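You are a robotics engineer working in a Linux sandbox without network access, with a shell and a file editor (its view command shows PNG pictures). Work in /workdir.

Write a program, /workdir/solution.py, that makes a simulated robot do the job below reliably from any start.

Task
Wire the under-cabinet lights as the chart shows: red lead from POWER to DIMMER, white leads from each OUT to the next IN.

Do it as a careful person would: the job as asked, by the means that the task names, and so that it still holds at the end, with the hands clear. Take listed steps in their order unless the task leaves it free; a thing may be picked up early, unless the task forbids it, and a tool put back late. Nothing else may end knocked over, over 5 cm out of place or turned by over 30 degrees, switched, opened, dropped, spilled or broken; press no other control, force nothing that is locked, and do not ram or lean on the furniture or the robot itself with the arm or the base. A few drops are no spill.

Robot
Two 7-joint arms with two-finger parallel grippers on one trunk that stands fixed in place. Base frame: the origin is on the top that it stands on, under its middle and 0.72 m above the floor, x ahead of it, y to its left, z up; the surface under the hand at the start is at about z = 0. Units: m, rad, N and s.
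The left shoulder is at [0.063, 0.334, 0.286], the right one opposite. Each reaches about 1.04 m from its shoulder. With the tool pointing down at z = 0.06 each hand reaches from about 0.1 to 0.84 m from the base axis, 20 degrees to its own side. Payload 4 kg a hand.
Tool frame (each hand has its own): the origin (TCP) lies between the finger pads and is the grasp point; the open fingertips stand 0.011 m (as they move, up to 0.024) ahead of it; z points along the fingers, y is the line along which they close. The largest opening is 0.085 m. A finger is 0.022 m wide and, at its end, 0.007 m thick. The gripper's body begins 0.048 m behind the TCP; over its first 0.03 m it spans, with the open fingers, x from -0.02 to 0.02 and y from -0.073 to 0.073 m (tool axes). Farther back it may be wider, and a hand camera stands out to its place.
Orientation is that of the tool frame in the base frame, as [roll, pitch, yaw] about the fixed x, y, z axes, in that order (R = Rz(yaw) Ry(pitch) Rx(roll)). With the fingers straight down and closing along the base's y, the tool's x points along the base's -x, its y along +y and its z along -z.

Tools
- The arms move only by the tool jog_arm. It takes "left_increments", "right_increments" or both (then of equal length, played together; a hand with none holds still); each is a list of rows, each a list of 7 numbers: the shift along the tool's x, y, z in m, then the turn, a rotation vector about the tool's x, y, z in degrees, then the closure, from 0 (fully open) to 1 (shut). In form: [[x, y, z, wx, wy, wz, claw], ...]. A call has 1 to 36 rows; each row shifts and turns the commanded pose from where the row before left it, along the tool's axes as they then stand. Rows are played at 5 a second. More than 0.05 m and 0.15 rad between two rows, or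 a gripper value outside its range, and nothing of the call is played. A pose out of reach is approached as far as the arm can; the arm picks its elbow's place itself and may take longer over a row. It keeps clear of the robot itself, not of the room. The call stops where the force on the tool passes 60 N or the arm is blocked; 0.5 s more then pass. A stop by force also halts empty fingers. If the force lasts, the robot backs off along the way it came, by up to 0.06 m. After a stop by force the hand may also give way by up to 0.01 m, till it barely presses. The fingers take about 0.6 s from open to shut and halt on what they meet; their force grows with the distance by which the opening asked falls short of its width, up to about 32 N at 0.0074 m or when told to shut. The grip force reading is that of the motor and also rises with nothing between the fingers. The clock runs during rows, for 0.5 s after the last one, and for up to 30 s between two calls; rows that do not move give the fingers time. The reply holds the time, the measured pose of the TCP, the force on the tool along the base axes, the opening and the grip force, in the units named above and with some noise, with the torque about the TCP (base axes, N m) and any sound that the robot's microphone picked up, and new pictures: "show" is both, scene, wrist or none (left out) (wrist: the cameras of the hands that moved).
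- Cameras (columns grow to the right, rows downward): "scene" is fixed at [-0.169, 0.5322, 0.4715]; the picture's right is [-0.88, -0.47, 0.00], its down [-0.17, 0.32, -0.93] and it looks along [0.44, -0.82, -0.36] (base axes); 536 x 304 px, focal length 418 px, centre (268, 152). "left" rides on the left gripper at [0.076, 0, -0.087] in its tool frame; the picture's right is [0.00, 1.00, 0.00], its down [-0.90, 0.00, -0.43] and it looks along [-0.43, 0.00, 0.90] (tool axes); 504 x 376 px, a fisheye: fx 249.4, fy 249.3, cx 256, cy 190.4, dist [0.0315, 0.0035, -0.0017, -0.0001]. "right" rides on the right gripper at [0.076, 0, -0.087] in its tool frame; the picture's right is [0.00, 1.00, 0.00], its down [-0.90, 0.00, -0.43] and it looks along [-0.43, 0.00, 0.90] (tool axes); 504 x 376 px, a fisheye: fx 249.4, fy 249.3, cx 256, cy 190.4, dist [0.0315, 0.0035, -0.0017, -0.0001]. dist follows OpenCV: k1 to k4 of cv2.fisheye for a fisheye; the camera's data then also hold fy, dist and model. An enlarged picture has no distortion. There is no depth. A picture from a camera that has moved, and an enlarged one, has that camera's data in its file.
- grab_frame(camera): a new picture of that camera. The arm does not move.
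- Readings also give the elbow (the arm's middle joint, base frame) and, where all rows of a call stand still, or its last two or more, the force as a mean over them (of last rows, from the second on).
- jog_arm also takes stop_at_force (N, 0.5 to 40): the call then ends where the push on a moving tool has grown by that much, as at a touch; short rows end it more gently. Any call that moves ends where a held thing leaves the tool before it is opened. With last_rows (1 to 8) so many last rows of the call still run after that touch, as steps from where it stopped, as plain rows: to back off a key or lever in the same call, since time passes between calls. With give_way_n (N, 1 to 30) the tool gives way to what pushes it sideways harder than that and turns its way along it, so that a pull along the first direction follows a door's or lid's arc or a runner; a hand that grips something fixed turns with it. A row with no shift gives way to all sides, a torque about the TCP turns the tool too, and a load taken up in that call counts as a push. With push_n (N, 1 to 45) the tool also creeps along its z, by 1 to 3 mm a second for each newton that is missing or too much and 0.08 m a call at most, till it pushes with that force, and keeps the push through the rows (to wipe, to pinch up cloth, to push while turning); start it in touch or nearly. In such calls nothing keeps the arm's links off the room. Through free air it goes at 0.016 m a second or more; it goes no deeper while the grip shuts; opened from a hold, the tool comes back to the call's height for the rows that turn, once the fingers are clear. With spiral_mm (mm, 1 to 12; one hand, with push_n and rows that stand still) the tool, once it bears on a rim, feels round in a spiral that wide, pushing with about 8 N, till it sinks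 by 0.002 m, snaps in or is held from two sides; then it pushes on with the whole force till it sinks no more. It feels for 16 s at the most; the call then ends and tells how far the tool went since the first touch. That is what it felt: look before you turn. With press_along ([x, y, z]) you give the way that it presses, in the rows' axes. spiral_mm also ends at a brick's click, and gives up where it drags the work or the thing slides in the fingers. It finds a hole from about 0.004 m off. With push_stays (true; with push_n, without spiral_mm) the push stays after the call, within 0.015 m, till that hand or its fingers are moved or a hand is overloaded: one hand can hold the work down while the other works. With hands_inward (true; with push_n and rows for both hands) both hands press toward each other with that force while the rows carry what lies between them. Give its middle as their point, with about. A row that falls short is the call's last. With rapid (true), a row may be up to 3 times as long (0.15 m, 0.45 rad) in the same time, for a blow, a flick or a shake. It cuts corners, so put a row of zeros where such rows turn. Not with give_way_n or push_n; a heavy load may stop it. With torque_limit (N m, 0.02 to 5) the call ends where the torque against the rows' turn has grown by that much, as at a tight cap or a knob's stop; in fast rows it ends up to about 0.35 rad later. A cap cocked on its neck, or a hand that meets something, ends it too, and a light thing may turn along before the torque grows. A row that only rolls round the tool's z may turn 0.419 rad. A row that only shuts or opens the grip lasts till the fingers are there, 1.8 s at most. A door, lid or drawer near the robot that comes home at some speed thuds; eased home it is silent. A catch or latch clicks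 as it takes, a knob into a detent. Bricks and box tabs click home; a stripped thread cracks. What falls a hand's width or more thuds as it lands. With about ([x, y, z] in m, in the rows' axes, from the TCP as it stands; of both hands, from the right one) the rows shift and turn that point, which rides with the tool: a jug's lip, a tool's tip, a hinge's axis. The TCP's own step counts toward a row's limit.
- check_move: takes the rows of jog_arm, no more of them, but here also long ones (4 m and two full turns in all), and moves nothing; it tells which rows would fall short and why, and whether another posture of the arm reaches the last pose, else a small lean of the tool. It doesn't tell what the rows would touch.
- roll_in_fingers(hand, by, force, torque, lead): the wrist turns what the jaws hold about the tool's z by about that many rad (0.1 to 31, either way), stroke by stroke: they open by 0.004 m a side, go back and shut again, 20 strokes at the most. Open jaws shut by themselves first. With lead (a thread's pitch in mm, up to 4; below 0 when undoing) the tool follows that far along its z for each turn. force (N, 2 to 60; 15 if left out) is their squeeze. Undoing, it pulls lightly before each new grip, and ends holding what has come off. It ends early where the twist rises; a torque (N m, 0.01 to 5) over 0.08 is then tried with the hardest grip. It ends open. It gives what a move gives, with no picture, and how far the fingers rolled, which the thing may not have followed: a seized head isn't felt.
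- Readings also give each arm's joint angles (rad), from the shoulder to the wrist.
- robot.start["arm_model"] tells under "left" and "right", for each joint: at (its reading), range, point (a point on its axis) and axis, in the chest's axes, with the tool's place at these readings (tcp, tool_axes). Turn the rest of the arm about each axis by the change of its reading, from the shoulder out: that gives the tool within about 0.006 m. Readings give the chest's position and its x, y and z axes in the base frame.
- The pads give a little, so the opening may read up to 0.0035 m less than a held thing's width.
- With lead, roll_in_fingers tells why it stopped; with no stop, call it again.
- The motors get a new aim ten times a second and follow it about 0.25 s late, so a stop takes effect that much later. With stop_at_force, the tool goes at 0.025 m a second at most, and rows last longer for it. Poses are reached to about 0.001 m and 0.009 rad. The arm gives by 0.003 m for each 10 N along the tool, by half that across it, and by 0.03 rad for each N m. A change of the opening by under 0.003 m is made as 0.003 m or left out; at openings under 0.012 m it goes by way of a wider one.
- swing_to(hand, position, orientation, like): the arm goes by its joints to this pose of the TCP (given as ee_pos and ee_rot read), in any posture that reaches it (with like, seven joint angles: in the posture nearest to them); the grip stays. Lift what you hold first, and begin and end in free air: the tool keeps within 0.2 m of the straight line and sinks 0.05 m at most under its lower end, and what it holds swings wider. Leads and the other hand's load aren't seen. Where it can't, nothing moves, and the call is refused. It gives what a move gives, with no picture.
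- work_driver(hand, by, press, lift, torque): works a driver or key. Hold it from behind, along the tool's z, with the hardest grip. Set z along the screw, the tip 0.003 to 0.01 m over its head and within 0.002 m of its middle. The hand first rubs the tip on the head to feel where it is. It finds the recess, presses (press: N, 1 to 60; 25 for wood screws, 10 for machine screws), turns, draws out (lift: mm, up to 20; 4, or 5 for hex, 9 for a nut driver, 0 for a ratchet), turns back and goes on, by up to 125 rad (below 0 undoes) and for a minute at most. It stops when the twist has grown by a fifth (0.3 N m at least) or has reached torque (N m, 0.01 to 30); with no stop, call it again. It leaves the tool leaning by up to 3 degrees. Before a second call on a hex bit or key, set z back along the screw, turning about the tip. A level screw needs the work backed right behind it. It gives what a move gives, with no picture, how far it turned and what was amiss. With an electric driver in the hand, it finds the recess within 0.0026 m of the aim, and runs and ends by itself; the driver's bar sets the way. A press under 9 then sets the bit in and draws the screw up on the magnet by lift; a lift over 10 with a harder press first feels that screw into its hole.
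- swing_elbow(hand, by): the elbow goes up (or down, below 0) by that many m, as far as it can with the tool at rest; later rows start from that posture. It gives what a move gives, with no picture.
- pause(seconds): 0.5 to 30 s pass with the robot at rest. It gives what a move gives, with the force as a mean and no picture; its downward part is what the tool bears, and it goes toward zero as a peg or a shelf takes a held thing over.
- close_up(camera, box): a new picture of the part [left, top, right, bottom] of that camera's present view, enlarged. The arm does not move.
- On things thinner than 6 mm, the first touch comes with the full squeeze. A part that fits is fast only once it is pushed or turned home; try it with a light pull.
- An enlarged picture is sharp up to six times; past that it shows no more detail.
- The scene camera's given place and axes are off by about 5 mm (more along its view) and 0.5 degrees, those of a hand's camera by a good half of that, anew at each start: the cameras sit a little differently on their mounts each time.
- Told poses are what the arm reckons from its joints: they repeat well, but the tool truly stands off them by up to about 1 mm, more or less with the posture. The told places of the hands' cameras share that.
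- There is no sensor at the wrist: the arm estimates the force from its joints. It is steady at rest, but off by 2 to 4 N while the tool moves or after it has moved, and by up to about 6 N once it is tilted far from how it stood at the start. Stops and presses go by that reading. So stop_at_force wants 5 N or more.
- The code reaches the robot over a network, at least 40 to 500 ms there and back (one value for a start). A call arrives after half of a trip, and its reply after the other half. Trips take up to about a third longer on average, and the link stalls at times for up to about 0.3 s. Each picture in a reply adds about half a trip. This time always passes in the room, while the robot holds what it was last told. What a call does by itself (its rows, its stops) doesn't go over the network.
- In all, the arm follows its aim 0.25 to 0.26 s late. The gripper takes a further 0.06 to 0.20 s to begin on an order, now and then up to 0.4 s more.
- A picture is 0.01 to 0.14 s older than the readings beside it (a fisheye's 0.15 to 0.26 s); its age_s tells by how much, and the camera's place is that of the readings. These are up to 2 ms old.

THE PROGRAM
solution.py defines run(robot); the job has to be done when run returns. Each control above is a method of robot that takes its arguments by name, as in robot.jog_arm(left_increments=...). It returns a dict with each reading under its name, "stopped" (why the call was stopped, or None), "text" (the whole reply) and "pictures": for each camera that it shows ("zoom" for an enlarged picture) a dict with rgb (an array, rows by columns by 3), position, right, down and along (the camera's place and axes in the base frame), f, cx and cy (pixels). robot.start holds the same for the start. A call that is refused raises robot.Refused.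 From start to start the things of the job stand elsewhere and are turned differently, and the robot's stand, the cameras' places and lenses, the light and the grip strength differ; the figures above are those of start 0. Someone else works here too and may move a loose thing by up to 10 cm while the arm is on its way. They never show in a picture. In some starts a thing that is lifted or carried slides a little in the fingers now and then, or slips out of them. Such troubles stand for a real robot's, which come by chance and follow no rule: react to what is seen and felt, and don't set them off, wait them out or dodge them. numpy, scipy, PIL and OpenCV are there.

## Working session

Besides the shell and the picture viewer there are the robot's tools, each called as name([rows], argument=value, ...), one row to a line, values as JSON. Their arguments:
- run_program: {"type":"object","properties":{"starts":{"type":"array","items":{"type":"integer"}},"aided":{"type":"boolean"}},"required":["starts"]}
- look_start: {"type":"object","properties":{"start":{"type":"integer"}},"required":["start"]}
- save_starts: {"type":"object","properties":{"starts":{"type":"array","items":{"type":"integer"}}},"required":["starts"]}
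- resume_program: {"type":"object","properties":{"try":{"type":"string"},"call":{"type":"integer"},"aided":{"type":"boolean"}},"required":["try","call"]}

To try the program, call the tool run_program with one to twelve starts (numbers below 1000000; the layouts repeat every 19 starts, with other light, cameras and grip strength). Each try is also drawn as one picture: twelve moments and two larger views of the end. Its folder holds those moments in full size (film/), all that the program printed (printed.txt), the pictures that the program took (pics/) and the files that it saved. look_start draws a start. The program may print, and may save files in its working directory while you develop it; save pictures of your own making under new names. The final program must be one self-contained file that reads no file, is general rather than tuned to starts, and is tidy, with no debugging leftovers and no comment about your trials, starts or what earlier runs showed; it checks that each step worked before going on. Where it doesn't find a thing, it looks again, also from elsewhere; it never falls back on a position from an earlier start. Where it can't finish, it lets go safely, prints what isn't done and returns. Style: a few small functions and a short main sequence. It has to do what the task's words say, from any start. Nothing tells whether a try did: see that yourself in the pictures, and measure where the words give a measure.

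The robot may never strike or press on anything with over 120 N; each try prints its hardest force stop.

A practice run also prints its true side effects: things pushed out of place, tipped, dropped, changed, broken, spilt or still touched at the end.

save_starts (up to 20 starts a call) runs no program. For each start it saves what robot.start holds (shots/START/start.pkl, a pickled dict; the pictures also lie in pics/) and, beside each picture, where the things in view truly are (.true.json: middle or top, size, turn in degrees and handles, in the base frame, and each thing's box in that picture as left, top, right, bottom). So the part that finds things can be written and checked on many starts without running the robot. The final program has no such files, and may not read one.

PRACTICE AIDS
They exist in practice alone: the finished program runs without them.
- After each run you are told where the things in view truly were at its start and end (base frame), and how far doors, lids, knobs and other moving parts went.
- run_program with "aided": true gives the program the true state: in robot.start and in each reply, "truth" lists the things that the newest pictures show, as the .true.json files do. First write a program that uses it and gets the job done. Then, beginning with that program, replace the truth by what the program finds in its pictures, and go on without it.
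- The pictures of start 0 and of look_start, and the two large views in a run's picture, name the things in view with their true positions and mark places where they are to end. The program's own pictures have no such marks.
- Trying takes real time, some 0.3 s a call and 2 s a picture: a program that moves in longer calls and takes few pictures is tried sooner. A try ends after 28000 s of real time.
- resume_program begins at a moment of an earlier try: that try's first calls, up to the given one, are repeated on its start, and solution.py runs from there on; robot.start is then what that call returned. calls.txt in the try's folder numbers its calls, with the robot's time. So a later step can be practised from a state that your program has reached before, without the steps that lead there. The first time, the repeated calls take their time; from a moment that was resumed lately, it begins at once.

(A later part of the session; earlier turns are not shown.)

View /workdir/dev/m0.png

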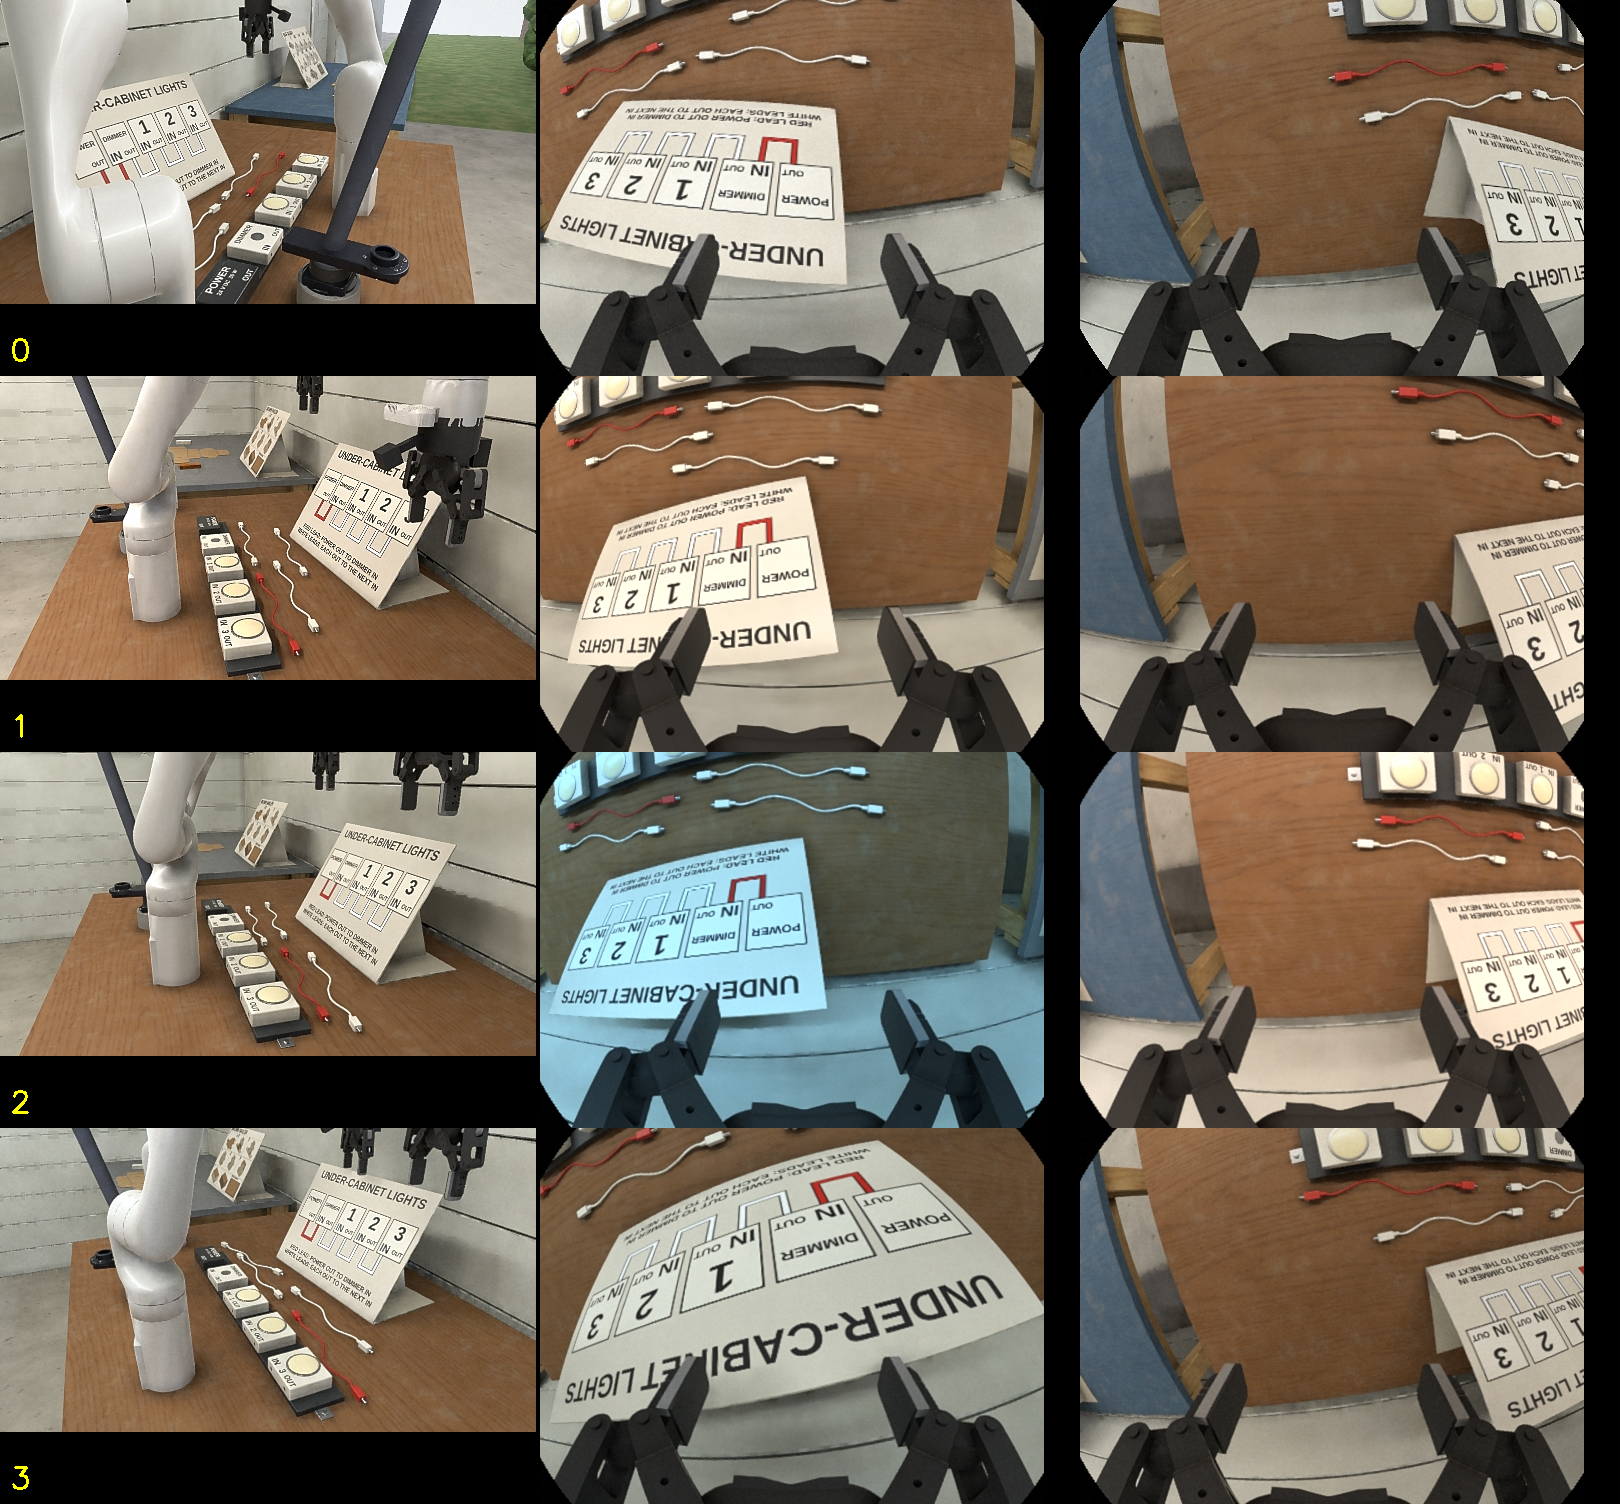

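View /workdir/dev/m1.png

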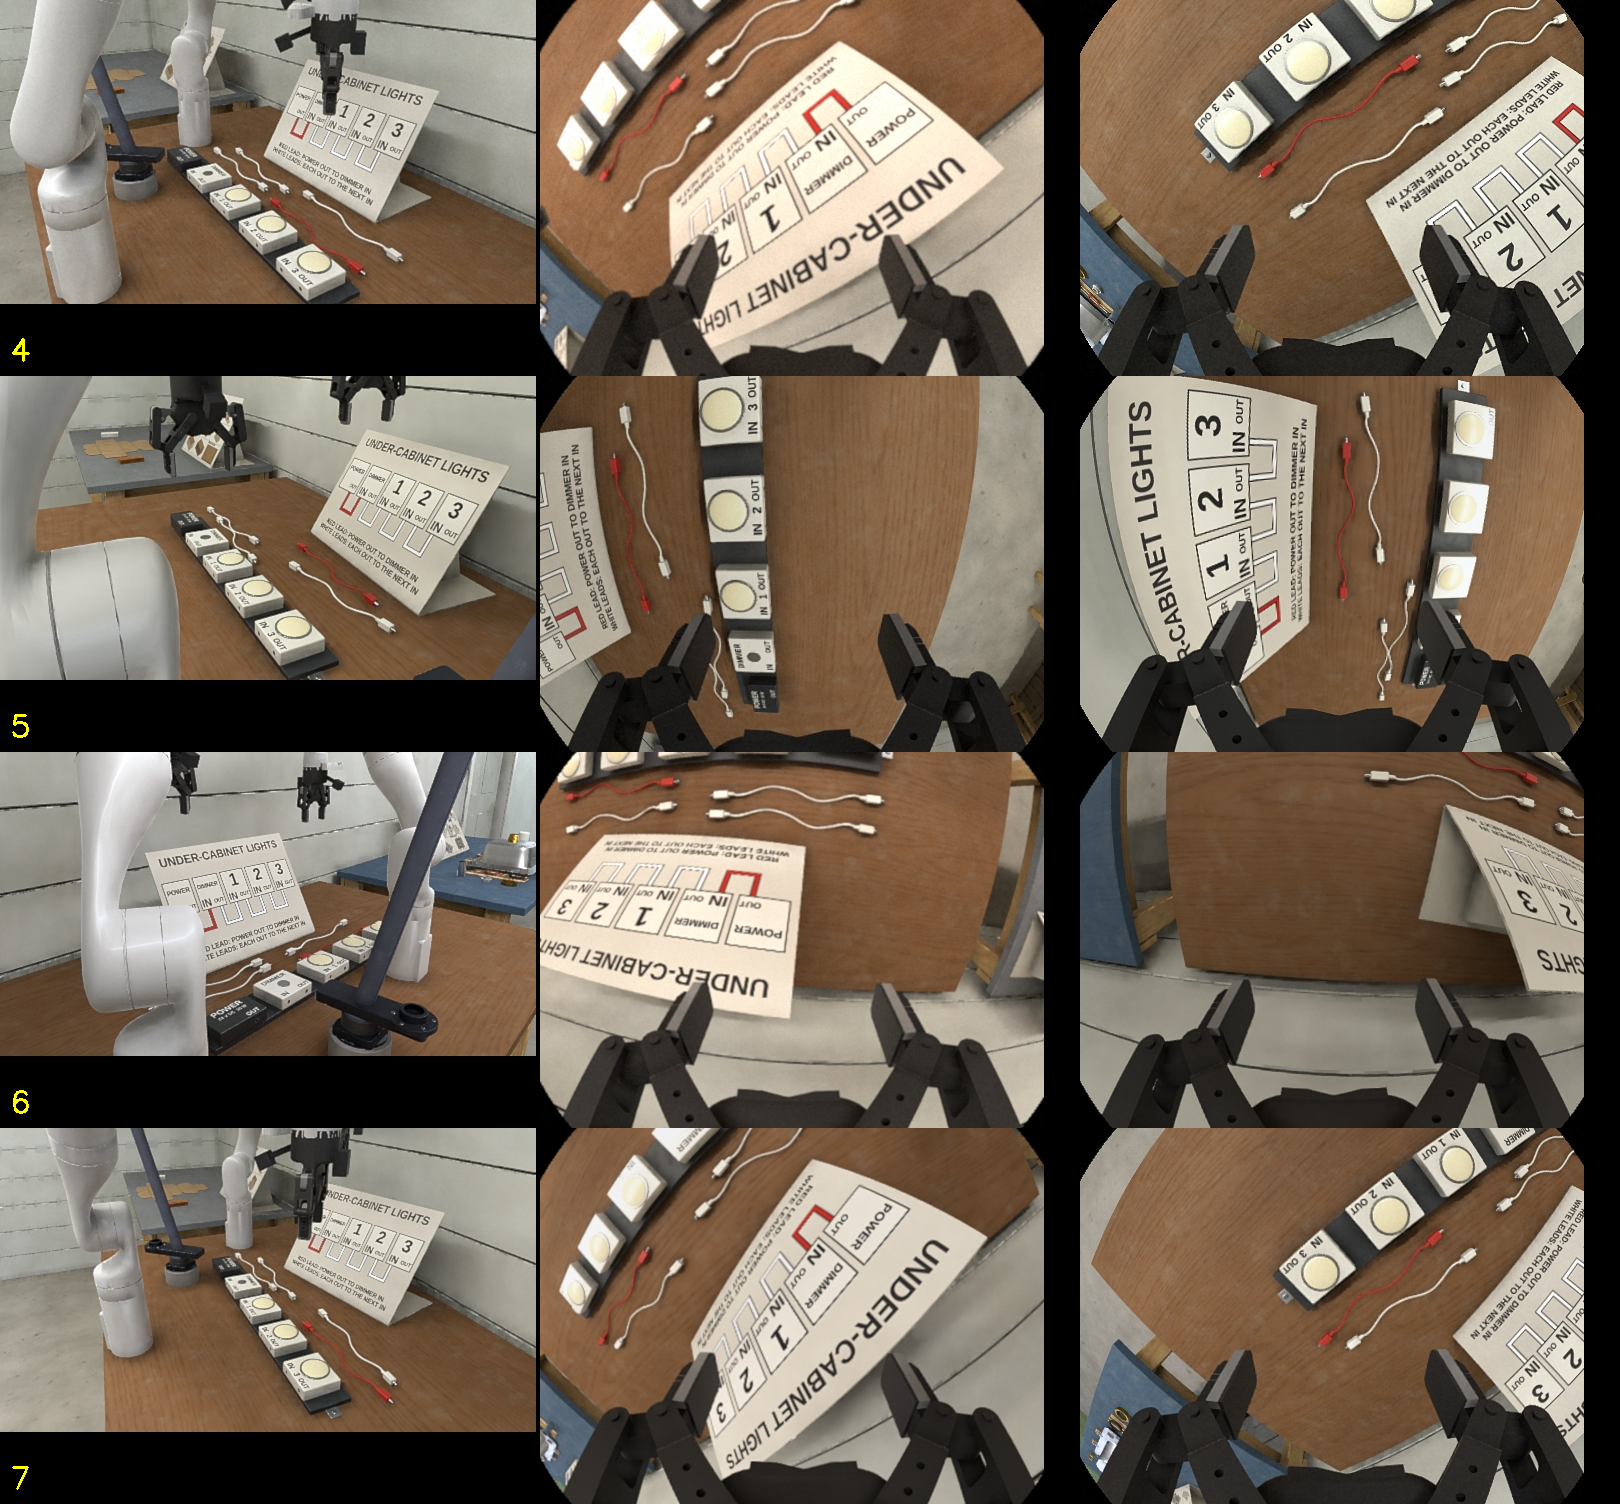

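View /workdir/dev/m2.png

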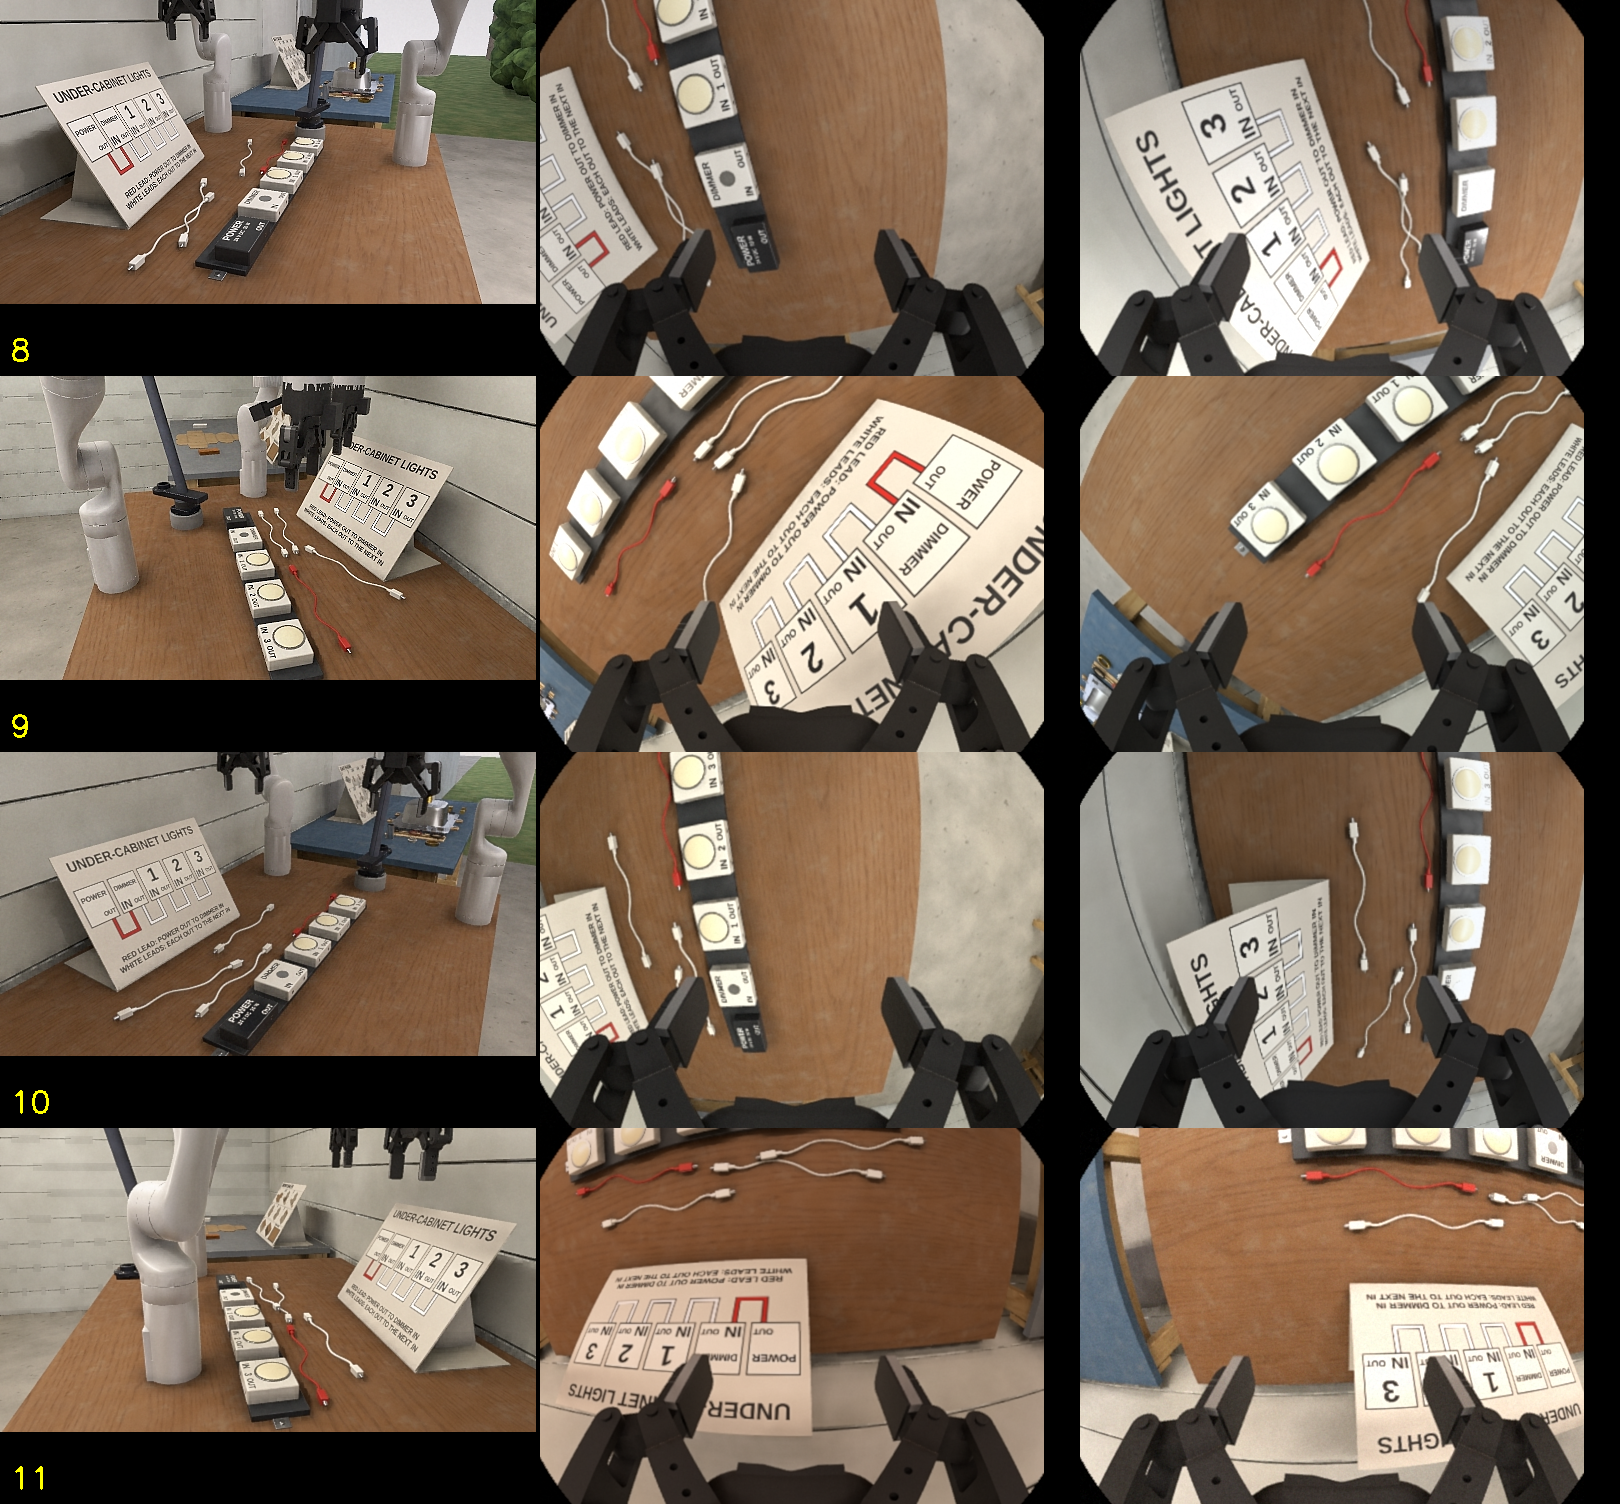

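View /workdir/dev/m3.png

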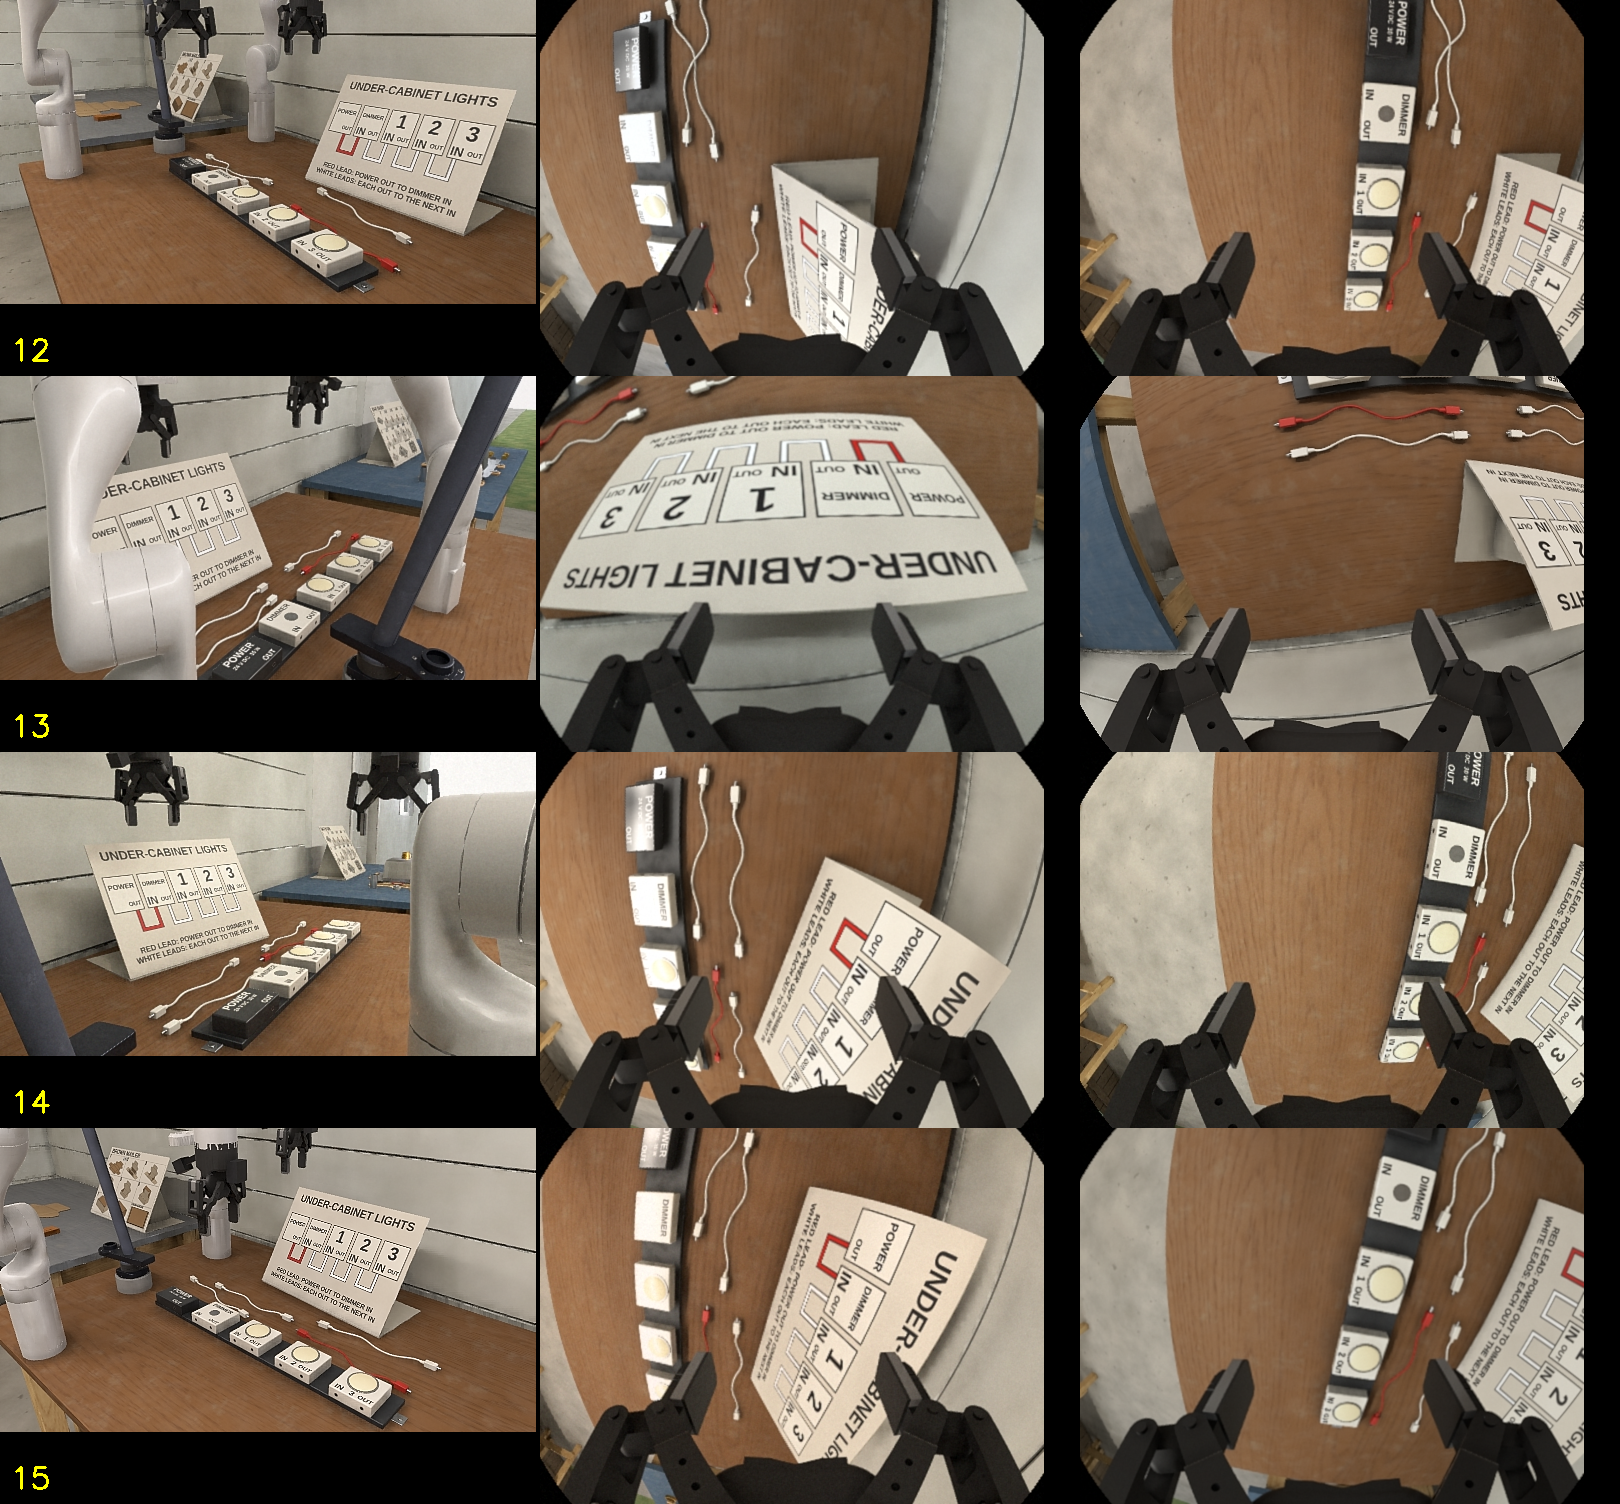

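View /workdir/dev/m4.png

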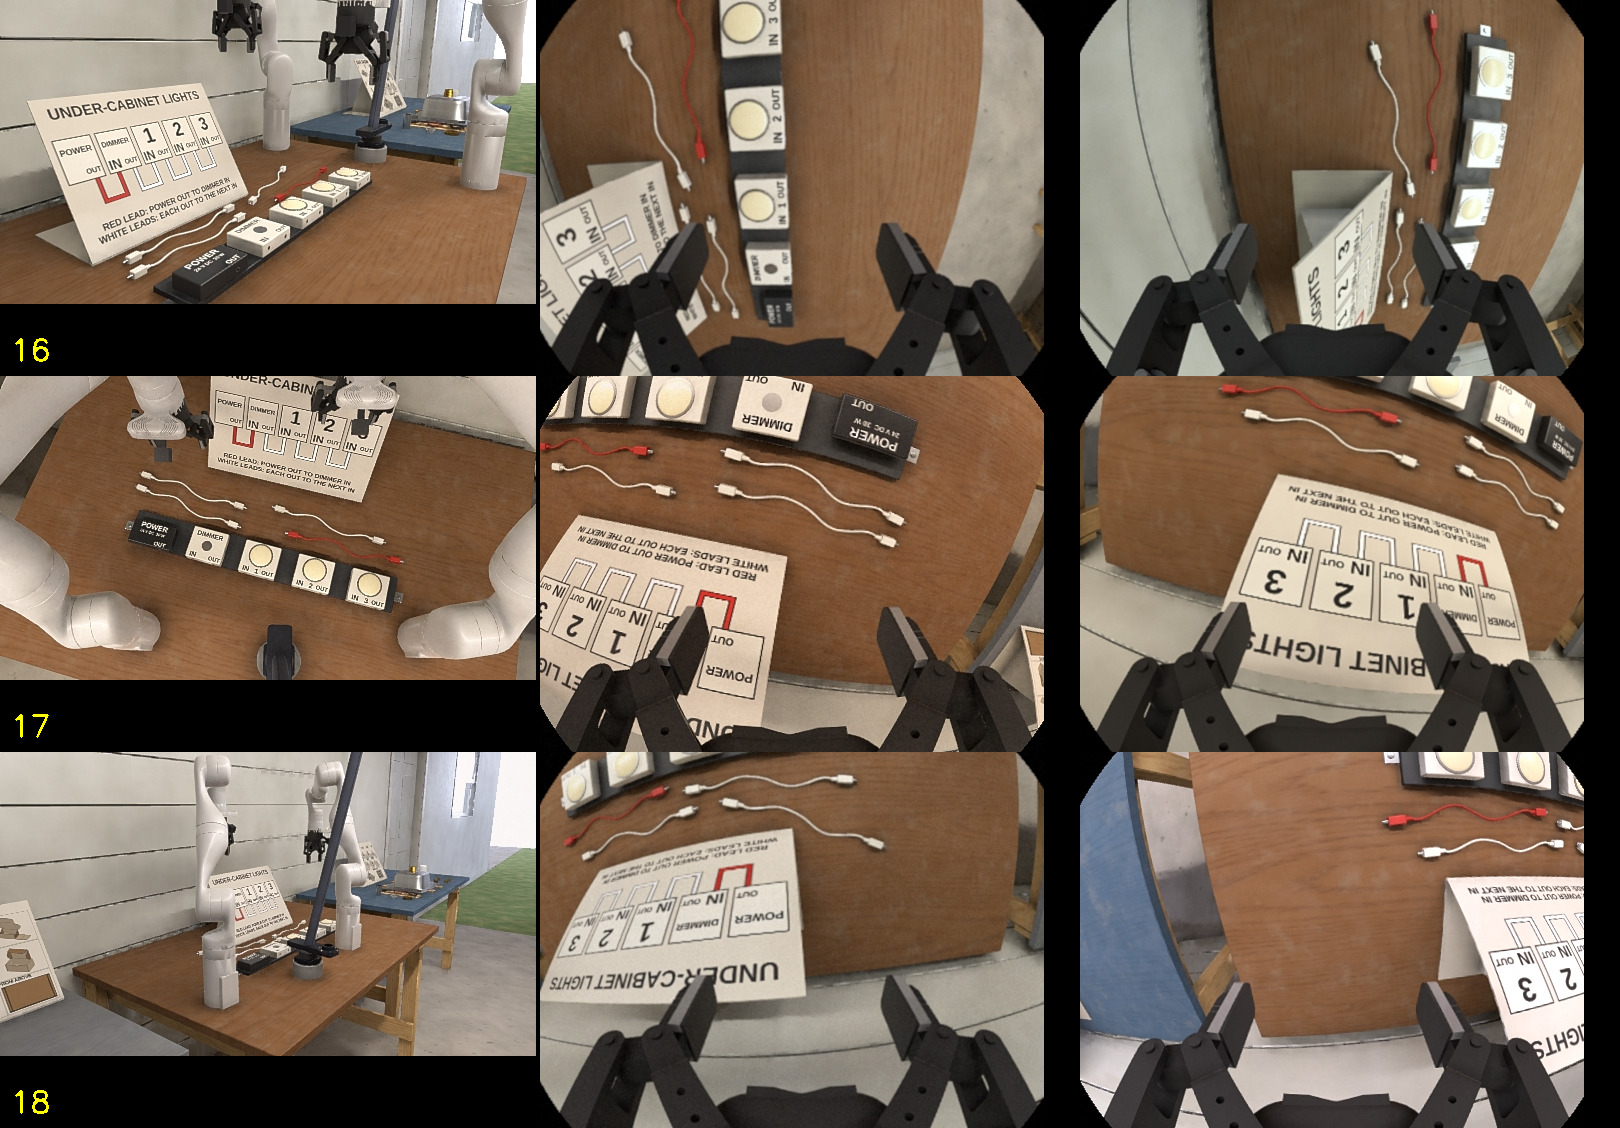

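```bash
cd /workdir; python3 -c "
import json,pickle,numpy as np
for s in range(19):
    T={}
    for c in ['scene','left','right']:
        for t in json.load(open(f'shots/{s}/pics/000_{c}.true.json'))['things']:
            T[(t['name'],tuple(t['centre']))]=t
    d=pickle.load(open(f'shots/{s}/start.pkl','rb'))
    print(s, 'L',d['left_ee_pos'],'R',d['right_ee_pos'], 'scene',d['pictures']['scene']['position'], 'f',d['pictures']['left']['f'],d['pictures']['right']['f'], 'chest', d['chest position'])
    print('   ',' '.join(f\"{k[0][0]}({k[1][0]:.2f},{k[1][1]:.2f};{t['yaw']:.0f})\" for k,t in T.items() if 'plug' in k[0]))
    print('   ',[(k[0],k[1],t.get('yaw')) for k,t in T.items() if 'plug' not in k[0] and 'lead' not in k[0]])
"
```

```text
0 L [0.4595, -0.0045, 0.3655] R [0.4217, -0.5417, 0.3066] scene [-0.169   0.5322  0.4715] f 249.4 249.4 chest [-0.0001, 0.0001, 0.2859]
    r(0.30,-0.27;-22) r(0.34,-0.53;-6) w(0.21,0.16;-10) w(0.26,-0.10;-27) w(0.34,0.10;-25) w(0.33,-0.16;-42) w(0.34,-0.23;-9) w(0.40,-0.48;-26)
    [('wiring chart', (0.509, -0.156, 0.133), -95.0)]
1 L [0.4592, -0.0299, 0.3656] R [0.4633, -0.6104, 0.2573] scene [ 0.1252 -1.0892  0.4594] f 249.4 249.4 chest [0.0001, -0.0001, 0.2856]
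    r(0.29,-0.25;-29) r(0.30,-0.51;-13) w(0.29,0.10;-23) w(0.29,-0.17;-40) w(0.39,0.02;-21) w(0.40,-0.24;-38) w(0.34,-0.20;-20) w(0.35,-0.46;-37)
    [('wiring chart', (0.553, -0.201, 0.133), -80.0)]
2 L [0.4582, -0.0398, 0.3659] R [0.3996, -0.6214, 0.3532] scene [ 0.0935 -1.1211  0.3861] f 249.4 249.4 chest [-0.0, -0.0001, 0.2858]
    r(0.30,-0.27;-30) r(0.30,-0.54;-14) w(0.26,0.06;-22) w(0.26,-0.20;-39) w(0.33,0.09;-24) w(0.32,-0.17;-41) w(0.35,-0.31;-23) w(0.34,-0.57;-40)
    [('wiring chart', (0.508, -0.227, 0.133), -83.0)]
3 L [0.5427, 0.0285, 0.2797] R [0.4654, -0.421, 0.3434] scene [ 0.1241 -0.9183  0.4761] f 249.4 249.4 chest [0.0002, -0.0001, 0.2857]
    r(0.34,-0.20;-23) r(0.37,-0.46;-7) w(0.26,0.17;-9) w(0.32,-0.09;-26) w(0.23,0.27;5) w(0.35,0.04;-11) w(0.37,-0.08;-6) w(0.44,-0.34;-23)
    [('wiring chart', (0.52, -0.03, 0.133), -73.0)]
4 L [0.4269, 0.1714, 0.3246] R [0.4408, -0.1306, 0.2789] scene [ 0.4021 -0.8364  0.4794] f 249.4 249.4 chest [0.0, -0.0001, 0.2858]
    r(0.34,-0.03;7) r(0.50,-0.24;23) w(0.14,0.25;16) w(0.30,0.04;-1) w(0.21,0.26;12) w(0.36,0.04;-5) w(0.41,0.01;16) w(0.58,-0.19;-1)
    [('wiring chart', (0.493, 0.14, 0.133), -49.0)]
5 L [0.4368, 0.1439, 0.2786] R [0.4289, -0.1658, 0.3385] scene [-0.1871  0.3333  0.4349] f 249.4 249.4 chest [0.0, 0.0, 0.2859]
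    r(0.61,-0.15;-121) r(0.35,-0.15;-105) w(0.87,-0.03;-115) w(0.60,-0.02;-132) w(0.96,-0.04;-106) w(0.70,-0.06;-123) w(0.53,-0.08;-104) w(0.27,-0.12;-121)
    [('wiring chart', (0.473, -0.306, 0.133), 176.0)]
6 L [0.4599, -0.0021, 0.3666] R [0.476, -0.5693, 0.298] scene [-0.2511  0.5379  0.4553] f 249.4 249.4 chest [0.0001, -0.0, 0.2859]
    r(0.27,-0.23;-37) r(0.24,-0.50;-21) w(0.32,0.13;-23) w(0.31,-0.13;-40) w(0.37,0.12;-28) w(0.34,-0.14;-45) w(0.32,-0.24;-22) w(0.32,-0.51;-39)
    [('wiring chart', (0.474, -0.207, 0.133), -98.0)]
7 L [0.4322, 0.1577, 0.3401] R [0.4549, -0.298, 0.3228] scene [ 0.5682 -0.8805  0.516 ] f 249.4 249.4 chest [-0.0001, 0.0, 0.2859]
    r(0.43,-0.14;16) r(0.62,-0.32;32) w(0.10,0.22;24) w(0.29,0.03;7) w(0.19,0.20;17) w(0.35,-0.00;0) w(0.45,-0.07;19) w(0.63,-0.27;2)
    [('wiring chart', (0.503, 0.135, 0.133), -36.0)]
8 L [0.4863, 0.2427, 0.2938] R [0.4404, -0.1325, 0.3409] scene [1.2013 0.4972 0.3902] f 249.4 249.4 chest [-0.0, -0.0001, 0.2858]
    r(0.35,0.02;-106) r(0.09,-0.05;-91) w(0.72,0.06;-149) w(0.49,-0.07;115) w(0.81,0.04;-77) w(0.55,-0.01;175) w(0.39,-0.02;-85) w(0.15,-0.14;-102)
    [('wiring chart', (0.558, -0.212, 0.133), -162.0)]
9 L [0.4478, 0.1025, 0.2767] R [0.4825, -0.2501, 0.3073] scene [ 0.6957 -0.7962  0.4962] f 249.4 249.4 chest [0.0, 0.0, 0.2857]
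    r(0.41,-0.10;14) r(0.60,-0.28;30) w(0.18,0.16;21) w(0.36,-0.03;4) w(0.21,0.21;15) w(0.37,-0.00;-2) w(0.41,0.02;47) w(0.66,-0.08;30)
    [('wiring chart', (0.509, 0.166, 0.133), -37.0)]
10 L [0.4198, 0.1871, 0.3562] R [0.4133, -0.2031, 0.3589] scene [1.2521 0.4486 0.5388] f 249.4 249.4 chest [0.0, 0.0001, 0.2859]
    r(0.42,-0.03;-116) r(0.16,-0.06;-100) w(0.79,-0.02;-106) w(0.53,-0.05;-123) w(0.88,-0.14;-127) w(0.63,-0.07;-144) w(0.60,-0.15;-106) w(0.34,-0.17;-123)
    [('wiring chart', (0.635, -0.311, 0.133), -180.0)]
11 L [0.4598, 0.0079, 0.3654] R [0.4232, -0.4173, 0.3458] scene [ 0.1373 -0.9556  0.3483] f 249.4 249.4 chest [0.0001, -0.0, 0.2859]
    r(0.30,-0.19;-31) r(0.30,-0.45;-15) w(0.24,0.22;-11) w(0.29,-0.04;-28) w(0.32,0.14;-24) w(0.31,-0.12;-41) w(0.35,-0.12;-16) w(0.38,-0.38;-33)
    [('wiring chart', (0.576, -0.183, 0.133), -89.0)]
12 L [0.4085, 0.2109, 0.3281] R [0.4369, -0.1419, 0.3299] scene [ 1.2505 -0.5191  0.3703] f 249.4 249.4 chest [0.0002, 0.0001, 0.2857]
    r(0.62,0.02;54) r(0.89,-0.01;70) w(0.16,0.06;-26) w(0.42,0.02;0) w(0.19,0.01;-156) w(0.45,0.07;-156) w(0.58,0.13;59) w(0.84,0.09;42)
    [('wiring chart', (0.68, 0.28, 0.133), 4.0)]
13 L [0.5423, 0.0334, 0.2954] R [0.4974, -0.4312, 0.3247] scene [-0.2268  0.4627  0.4654] f 249.4 249.4 chest [-0.0002, -0.0001, 0.2857]
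    r(0.33,-0.24;-24) r(0.37,-0.50;-8) w(0.24,0.17;-8) w(0.30,-0.09;-25) w(0.30,0.15;-12) w(0.35,-0.11;-29) w(0.37,-0.23;-12) w(0.41,-0.48;-29)
    [('wiring chart', (0.499, 0.006, 0.133), -87.0)]
14 L [0.4163, 0.1966, 0.3157] R [0.4934, -0.227, 0.3002] scene [-0.2449 -0.2903  0.3124] f 249.4 249.4 chest [0.0, 0.0001, 0.2858]
    r(0.60,0.04;49) r(0.86,-0.00;65) w(0.25,0.06;60) w(0.51,0.02;43) w(0.28,0.11;66) w(0.55,0.10;49) w(0.67,0.07;64) w(0.93,0.05;47)
    [('wiring chart', (0.614, 0.264, 0.133), -20.0)]
15 L [0.4143, 0.2004, 0.3576] R [0.4359, -0.1461, 0.3092] scene [ 0.8951 -0.7587  0.5507] f 249.4 249.4 chest [0.0002, 0.0001, 0.2858]
    r(0.54,0.02;43) r(0.80,-0.06;58) w(0.12,0.12;47) w(0.37,0.02;30) w(0.22,0.12;55) w(0.48,0.06;38) w(0.57,0.08;60) w(0.83,0.04;44)
    [('wiring chart', (0.533, 0.25, 0.133), -18.0)]
16 L [0.4442, 0.1194, 0.2958] R [0.4022, -0.2229, 0.35] scene [1.2623 0.4863 0.3668] f 249.4 249.4 chest [0.0001, -0.0003, 0.2858]
    r(0.48,-0.03;-116) r(0.21,-0.06;-100) w(0.89,-0.03;-110) w(0.62,-0.04;-127) w(0.86,-0.08;-109) w(0.60,-0.09;-126) w(0.53,-0.07;-94) w(0.28,-0.15;-111)
    [('wiring chart', (0.704, -0.21, 0.133), 180.0)]
17 L [0.4084, 0.211, 0.2927] R [0.4451, -0.1161, 0.3359] scene [-9.0000e-04  1.7900e-02  1.0371e+00] f 249.4 249.4 chest [-0.0001, 0.0001, 0.2857]
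    r(0.31,-0.03;-44) r(0.25,-0.29;-28) w(0.43,0.37;-43) w(0.33,0.12;-60) w(0.46,0.36;-40) w(0.38,0.11;-57) w(0.38,0.00;-39) w(0.30,-0.25;-56)
    [('wiring chart', (0.541, -0.027, 0.133), -103.0)]
18 L [0.4597, -0.0107, 0.3658] R [0.4406, -0.6098, 0.2832] scene [-0.7916  1.0356  0.5457] f 249.4 249.4 chest [-0.0001, -0.0001, 0.2858]
    r(0.29,-0.26;-19) r(0.35,-0.52;-3) w(0.29,0.07;-20) w(0.30,-0.19;-37) w(0.40,0.13;-37) w(0.33,-0.12;-54) w(0.34,-0.21;-11) w(0.39,-0.47;-28)
    [('wiring chart', (0.501, -0.217, 0.133), -84.0)]
```

```bash
cd /workdir; cat > dev/lib0.py <<'E'
import numpy as np, cv2, pickle, time
from scipy.spatial.transform import Rotation as Rot

def pose(st,h):
    return np.array(st[h+'_ee_pos'],float), Rot.from_euler('xyz',st[h+'_ee_rot']).as_matrix()
def down(yaw,tilt=0.0):
    """tool -x points along yaw; tilt>0 leans the fingers toward -x"""
    R=Rot.from_euler('z',yaw).as_matrix()@np.diag([-1.,1,-1])
    return R@Rot.from_euler('y',-tilt).as_matrix()
def rows_to(p0,R0,p1,R1,claw,step=0.045,astep=0.14):
    rv=Rot.from_matrix(R0.T@R1).as_rotvec()
    n=max(1,int(np.ceil(max(np.linalg.norm(p1-p0)/step,np.linalg.norm(rv)/astep))))
    rows=[];R=R0
    for i in range(n):
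        rows.append([*(R.T@((p1-p0)/n)),*np.degrees(rv/n),claw]);R=R@Rot.from_rotvec(rv/n).as_matrix()
    return [[float(v) for v in r] for r in rows]
class B:
    def __init__(s,robot):
        s.r=robot;s.st=robot.start;s.claw={'left':0.,'right':0.};s.n=0
    def move(s,h,p,R=None,claw=None,step=0.045,**kw):
        p0,R0=pose(s.st,h)
        if claw is not None:s.claw[h]=claw
        rows=rows_to(p0,R0,np.array(p,float),R0 if R is None else R,s.claw[h],step)
        for i in range(0,len(rows),36):
            s.st=s.r.jog_arm(**{h+'_increments':rows[i:i+36]},**kw)
        q,_=pose(s.st,h)
        print('move',h,np.round(p,4),'->',q,s.st['stopped'],s.st[h+'_wrist_force'],s.st[h+'_width'],'t',s.st['t'])
        return s.st
    def pic(s,h,box=None,name=None):
        r=s.r.grab_frame(camera=h) if box is None else s.r.close_up(camera=h,box=box)
        p=r['pictures'][h if box is None else 'zoom']
        s.n+=1
        pickle.dump((p,{k:v for k,v in s.st.items() if k!='pictures'},r.get('truth')),open(f'p{s.n:03d}_{name or h}.pkl','wb'))
        return p
E
cat dev/lib0.py > solution.py; cat >> solution.py <<'E'
def run(robot):
    b=B(robot)
    print(robot.start.keys()); print(robot.start.get('truth'))
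    h='right'
    b.move('left',[0.35,0.4,0.35])
    b.move(h,[0.45,-0.05,0.30],down(np.pi/2))
    print(b.st['text'])
    b.pic(h)
    print(b.st.get('truth'))
    b.move(h,[0.45,-0.10,0.10],down(np.pi/2))
    b.pic(h)
    p=b.pic(h,[170,60,340,190]); print({k:(v if k!='rgb' else v.shape) for k,v in p.items()})
    b.move(h,[0.45,-0.12,0.05],down(np.pi/2,0.5))
    b.pic(h)
    b.pic(h,[170,60,340,190])
    b.move(h,[0.45,-0.10,0.15],down(np.pi/2))
    b.move(h,[0.44,0.06,0.12],down(0))
    b.pic(h)
    b.pic(h,[170,60,340,190])
    b.move(h,[0.44,0.06,0.06],down(0))
    b.pic(h)
    b.pic(h,[170,90,340,220])
    r=robot.check_move(right_increments=[[0,0,-0.1,0,0,0,0],[-1,0,0,0,0,0,0]])
    print(r)
E
```

```text
(no output)
```

run_program(starts=[12], aided=true)

```text
start 12: the program ran to its end; ended at 17 s after 17 calls; force stops 0; side effects: none; picture: runs/003_start12/film.png
truly, at the start (base frame, m): red lead middle [0.754, 0.005, 0.003]; red plug middle [0.622, 0.017, 0.007], turned 54.0 degrees; red plug middle [0.885, -0.006, 0.007], turned 70.0 degrees; white lead middle [0.29, 0.045, 0.005]; white plug middle [0.163, 0.06, 0.007], turned -26.0 degrees; white plug middle [0.418, 0.019, 0.007], turned 0.0 degrees; white lead middle [0.318, 0.043, 0.003]; white plug middle [0.191, 0.005, 0.007], turned -156.0 degrees; white plug middle [0.448, 0.07, 0.007], turned -156.0 degrees; white lead middle [0.71, 0.112, 0.003]; white plug middle [0.58, 0.134, 0.007], turned 59.0 degrees; white plug middle [0.84, 0.091, 0.007], turned 42.0 degrees; wiring chart middle [0.68, 0.28, 0.133], turned 4.0 degrees
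truly, at the end (base frame, m): red lead middle [0.754, 0.005, 0.003]; red plug middle [0.622, 0.017, 0.007], turned 54.0 degrees; red plug middle [0.885, -0.006, 0.007], turned 70.0 degrees; white lead middle [0.29, 0.045, 0.005]; white plug middle [0.163, 0.06, 0.007], turned -26.0 degrees; white plug middle [0.418, 0.019, 0.007], turned 0.0 degrees; white lead middle [0.318, 0.043, 0.003]; white plug middle [0.191, 0.005, 0.007], turned -156.0 degrees; white plug middle [0.448, 0.07, 0.007], turned -156.0 degrees; white lead middle [0.71, 0.112, 0.003]; white plug middle [0.58, 0.134, 0.007], turned 59.0 degrees; white plug middle [0.84, 0.091, 0.007], turned 42.0 degrees; wiring chart middle [0.68, 0.28, 0.133], turned 4.0 degrees
.0598 0.1194] None [-0.5, 0.3, 1.0] 0.0852 t 14.8
move right [0.44 0.06 0.06] -> [0.4395 0.0602 0.0592] None [-0.4, 0.7, 0.6] 0.0852 t 16.3
{'stopped': None, 'text': 'right hand would fall short: row 2 (row 2: joint 4 at its end (1 is at the shoulder); short by 0.782 m and 0.0 rad; no clear posture reaches the last pose from here)', 'right hand would fall short': 'row 2 (row 2: joint 4 at its end (1 is at the shoulder); short by 0.782 m and 0.0 rad; no clear posture reaches the last pose from here)', 'truth': [{'name': 'red lead', 'centre': [0.754, 0.005, 0.003], 'corners': [[0.643, 0.015, 0.007], [0.864, -0.005, 0.007], [0.864, -0.005, 0.007], [0.643, 0.015, 0.007]], 'top_z': 0.007}, {'name': 'red plug', 'centre': [0.622, 0.017, 0.007], 'size': [0.013, 0.013, 0.046], 'yaw': 54.0, 'tilt': 90, 'foot_top_z': [0.0, 0.013]}, {'name': 'red plug', 'centre': [0.885, -0.006, 0.007], 'size': [0.013, 0.013, 0.046], 'yaw': 70.0, 'tilt': 90, 'foot_top_z': [0.0, 0.013]}, {'name': 'white lead', 'centre': [0.29, 0.045, 0.005], 'corners': [[0.184, 0.061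, 0.007], [0.397, 0.022, 0.007], [0.397, 0.022, 0.007], [0.184, 0.061, 0.007]], 'top_z': 0.007}, {'name': 'white plug', 'centre': [0.163, 0.06, 0.007], 'size': [0.013, 0.013, 0.046], 'yaw': -26.0, 'tilt': 90, 'foot_top_z': [0.0, 0.013]}, {'name': 'white plug', 'centre': [0.418, 0.019, 0.007], 'size': [0.013, 0.013, 0.046], 'yaw': 0.0, 'tilt': 90, 'foot_top_z': [0.0, 0.013]}, {'name': 'white lead', 'centre': [0.318, 0.043, 0.003], 'corners': [[0.211, 0.01, 0.007], [0.211, 0.01, 0.007], [0.427, 0.069, 0.007], [0.427, 0.069, 0.007]], 'top_z': 0.007}, {'name': 'white plug', 'centre': [0.191, 0.005, 0.007], 'size': [0.013, 0.013, 0.046], 'yaw': -156.0, 'tilt': 90, 'foot_top_z': [0.0, 0.013]}, {'name': 'white plug', 'centre': [0.448, 0.07, 0.007], 'size': [0.013, 0.013, 0.046], 'yaw': -156.0, 'tilt': 90, 'foot_top_z': [0.0, 0.013]}, {'name': 'white lead', 'centre': [0.71, 0.112, 0.003], 'corners': [[0.601, 0.13, 0.007], [0.82, 0.095, 0.007], [0.82, 0.095, 0.007], [0.601, 0.13, 0.007]], 'top_z': 0.007}, {'name': 'white plug', 'centre': [0.58, 0.134, 0.007], 'size': [0.013, 0.013, 0.046], 'yaw': 59.0, 'tilt': 90, 'foot_top_z': [0.0, 0.013]}, {'name': 'white plug', 'centre': [0.84, 0.091, 0.007], 'size': [0.013, 0.013, 0.046], 'yaw': 42.0, 'tilt': 90, 'foot_top_z': [0.0, 0.013]}, {'name': 'wiring chart', 'centre': [0.68, 0.28, 0.133], 'size': [0.42, 0.193, 0.265], 'yaw': 4.0, 'tilt': 0, 'foot_top_z': [0.0, 0.265]}], 'pictures': {}}
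```

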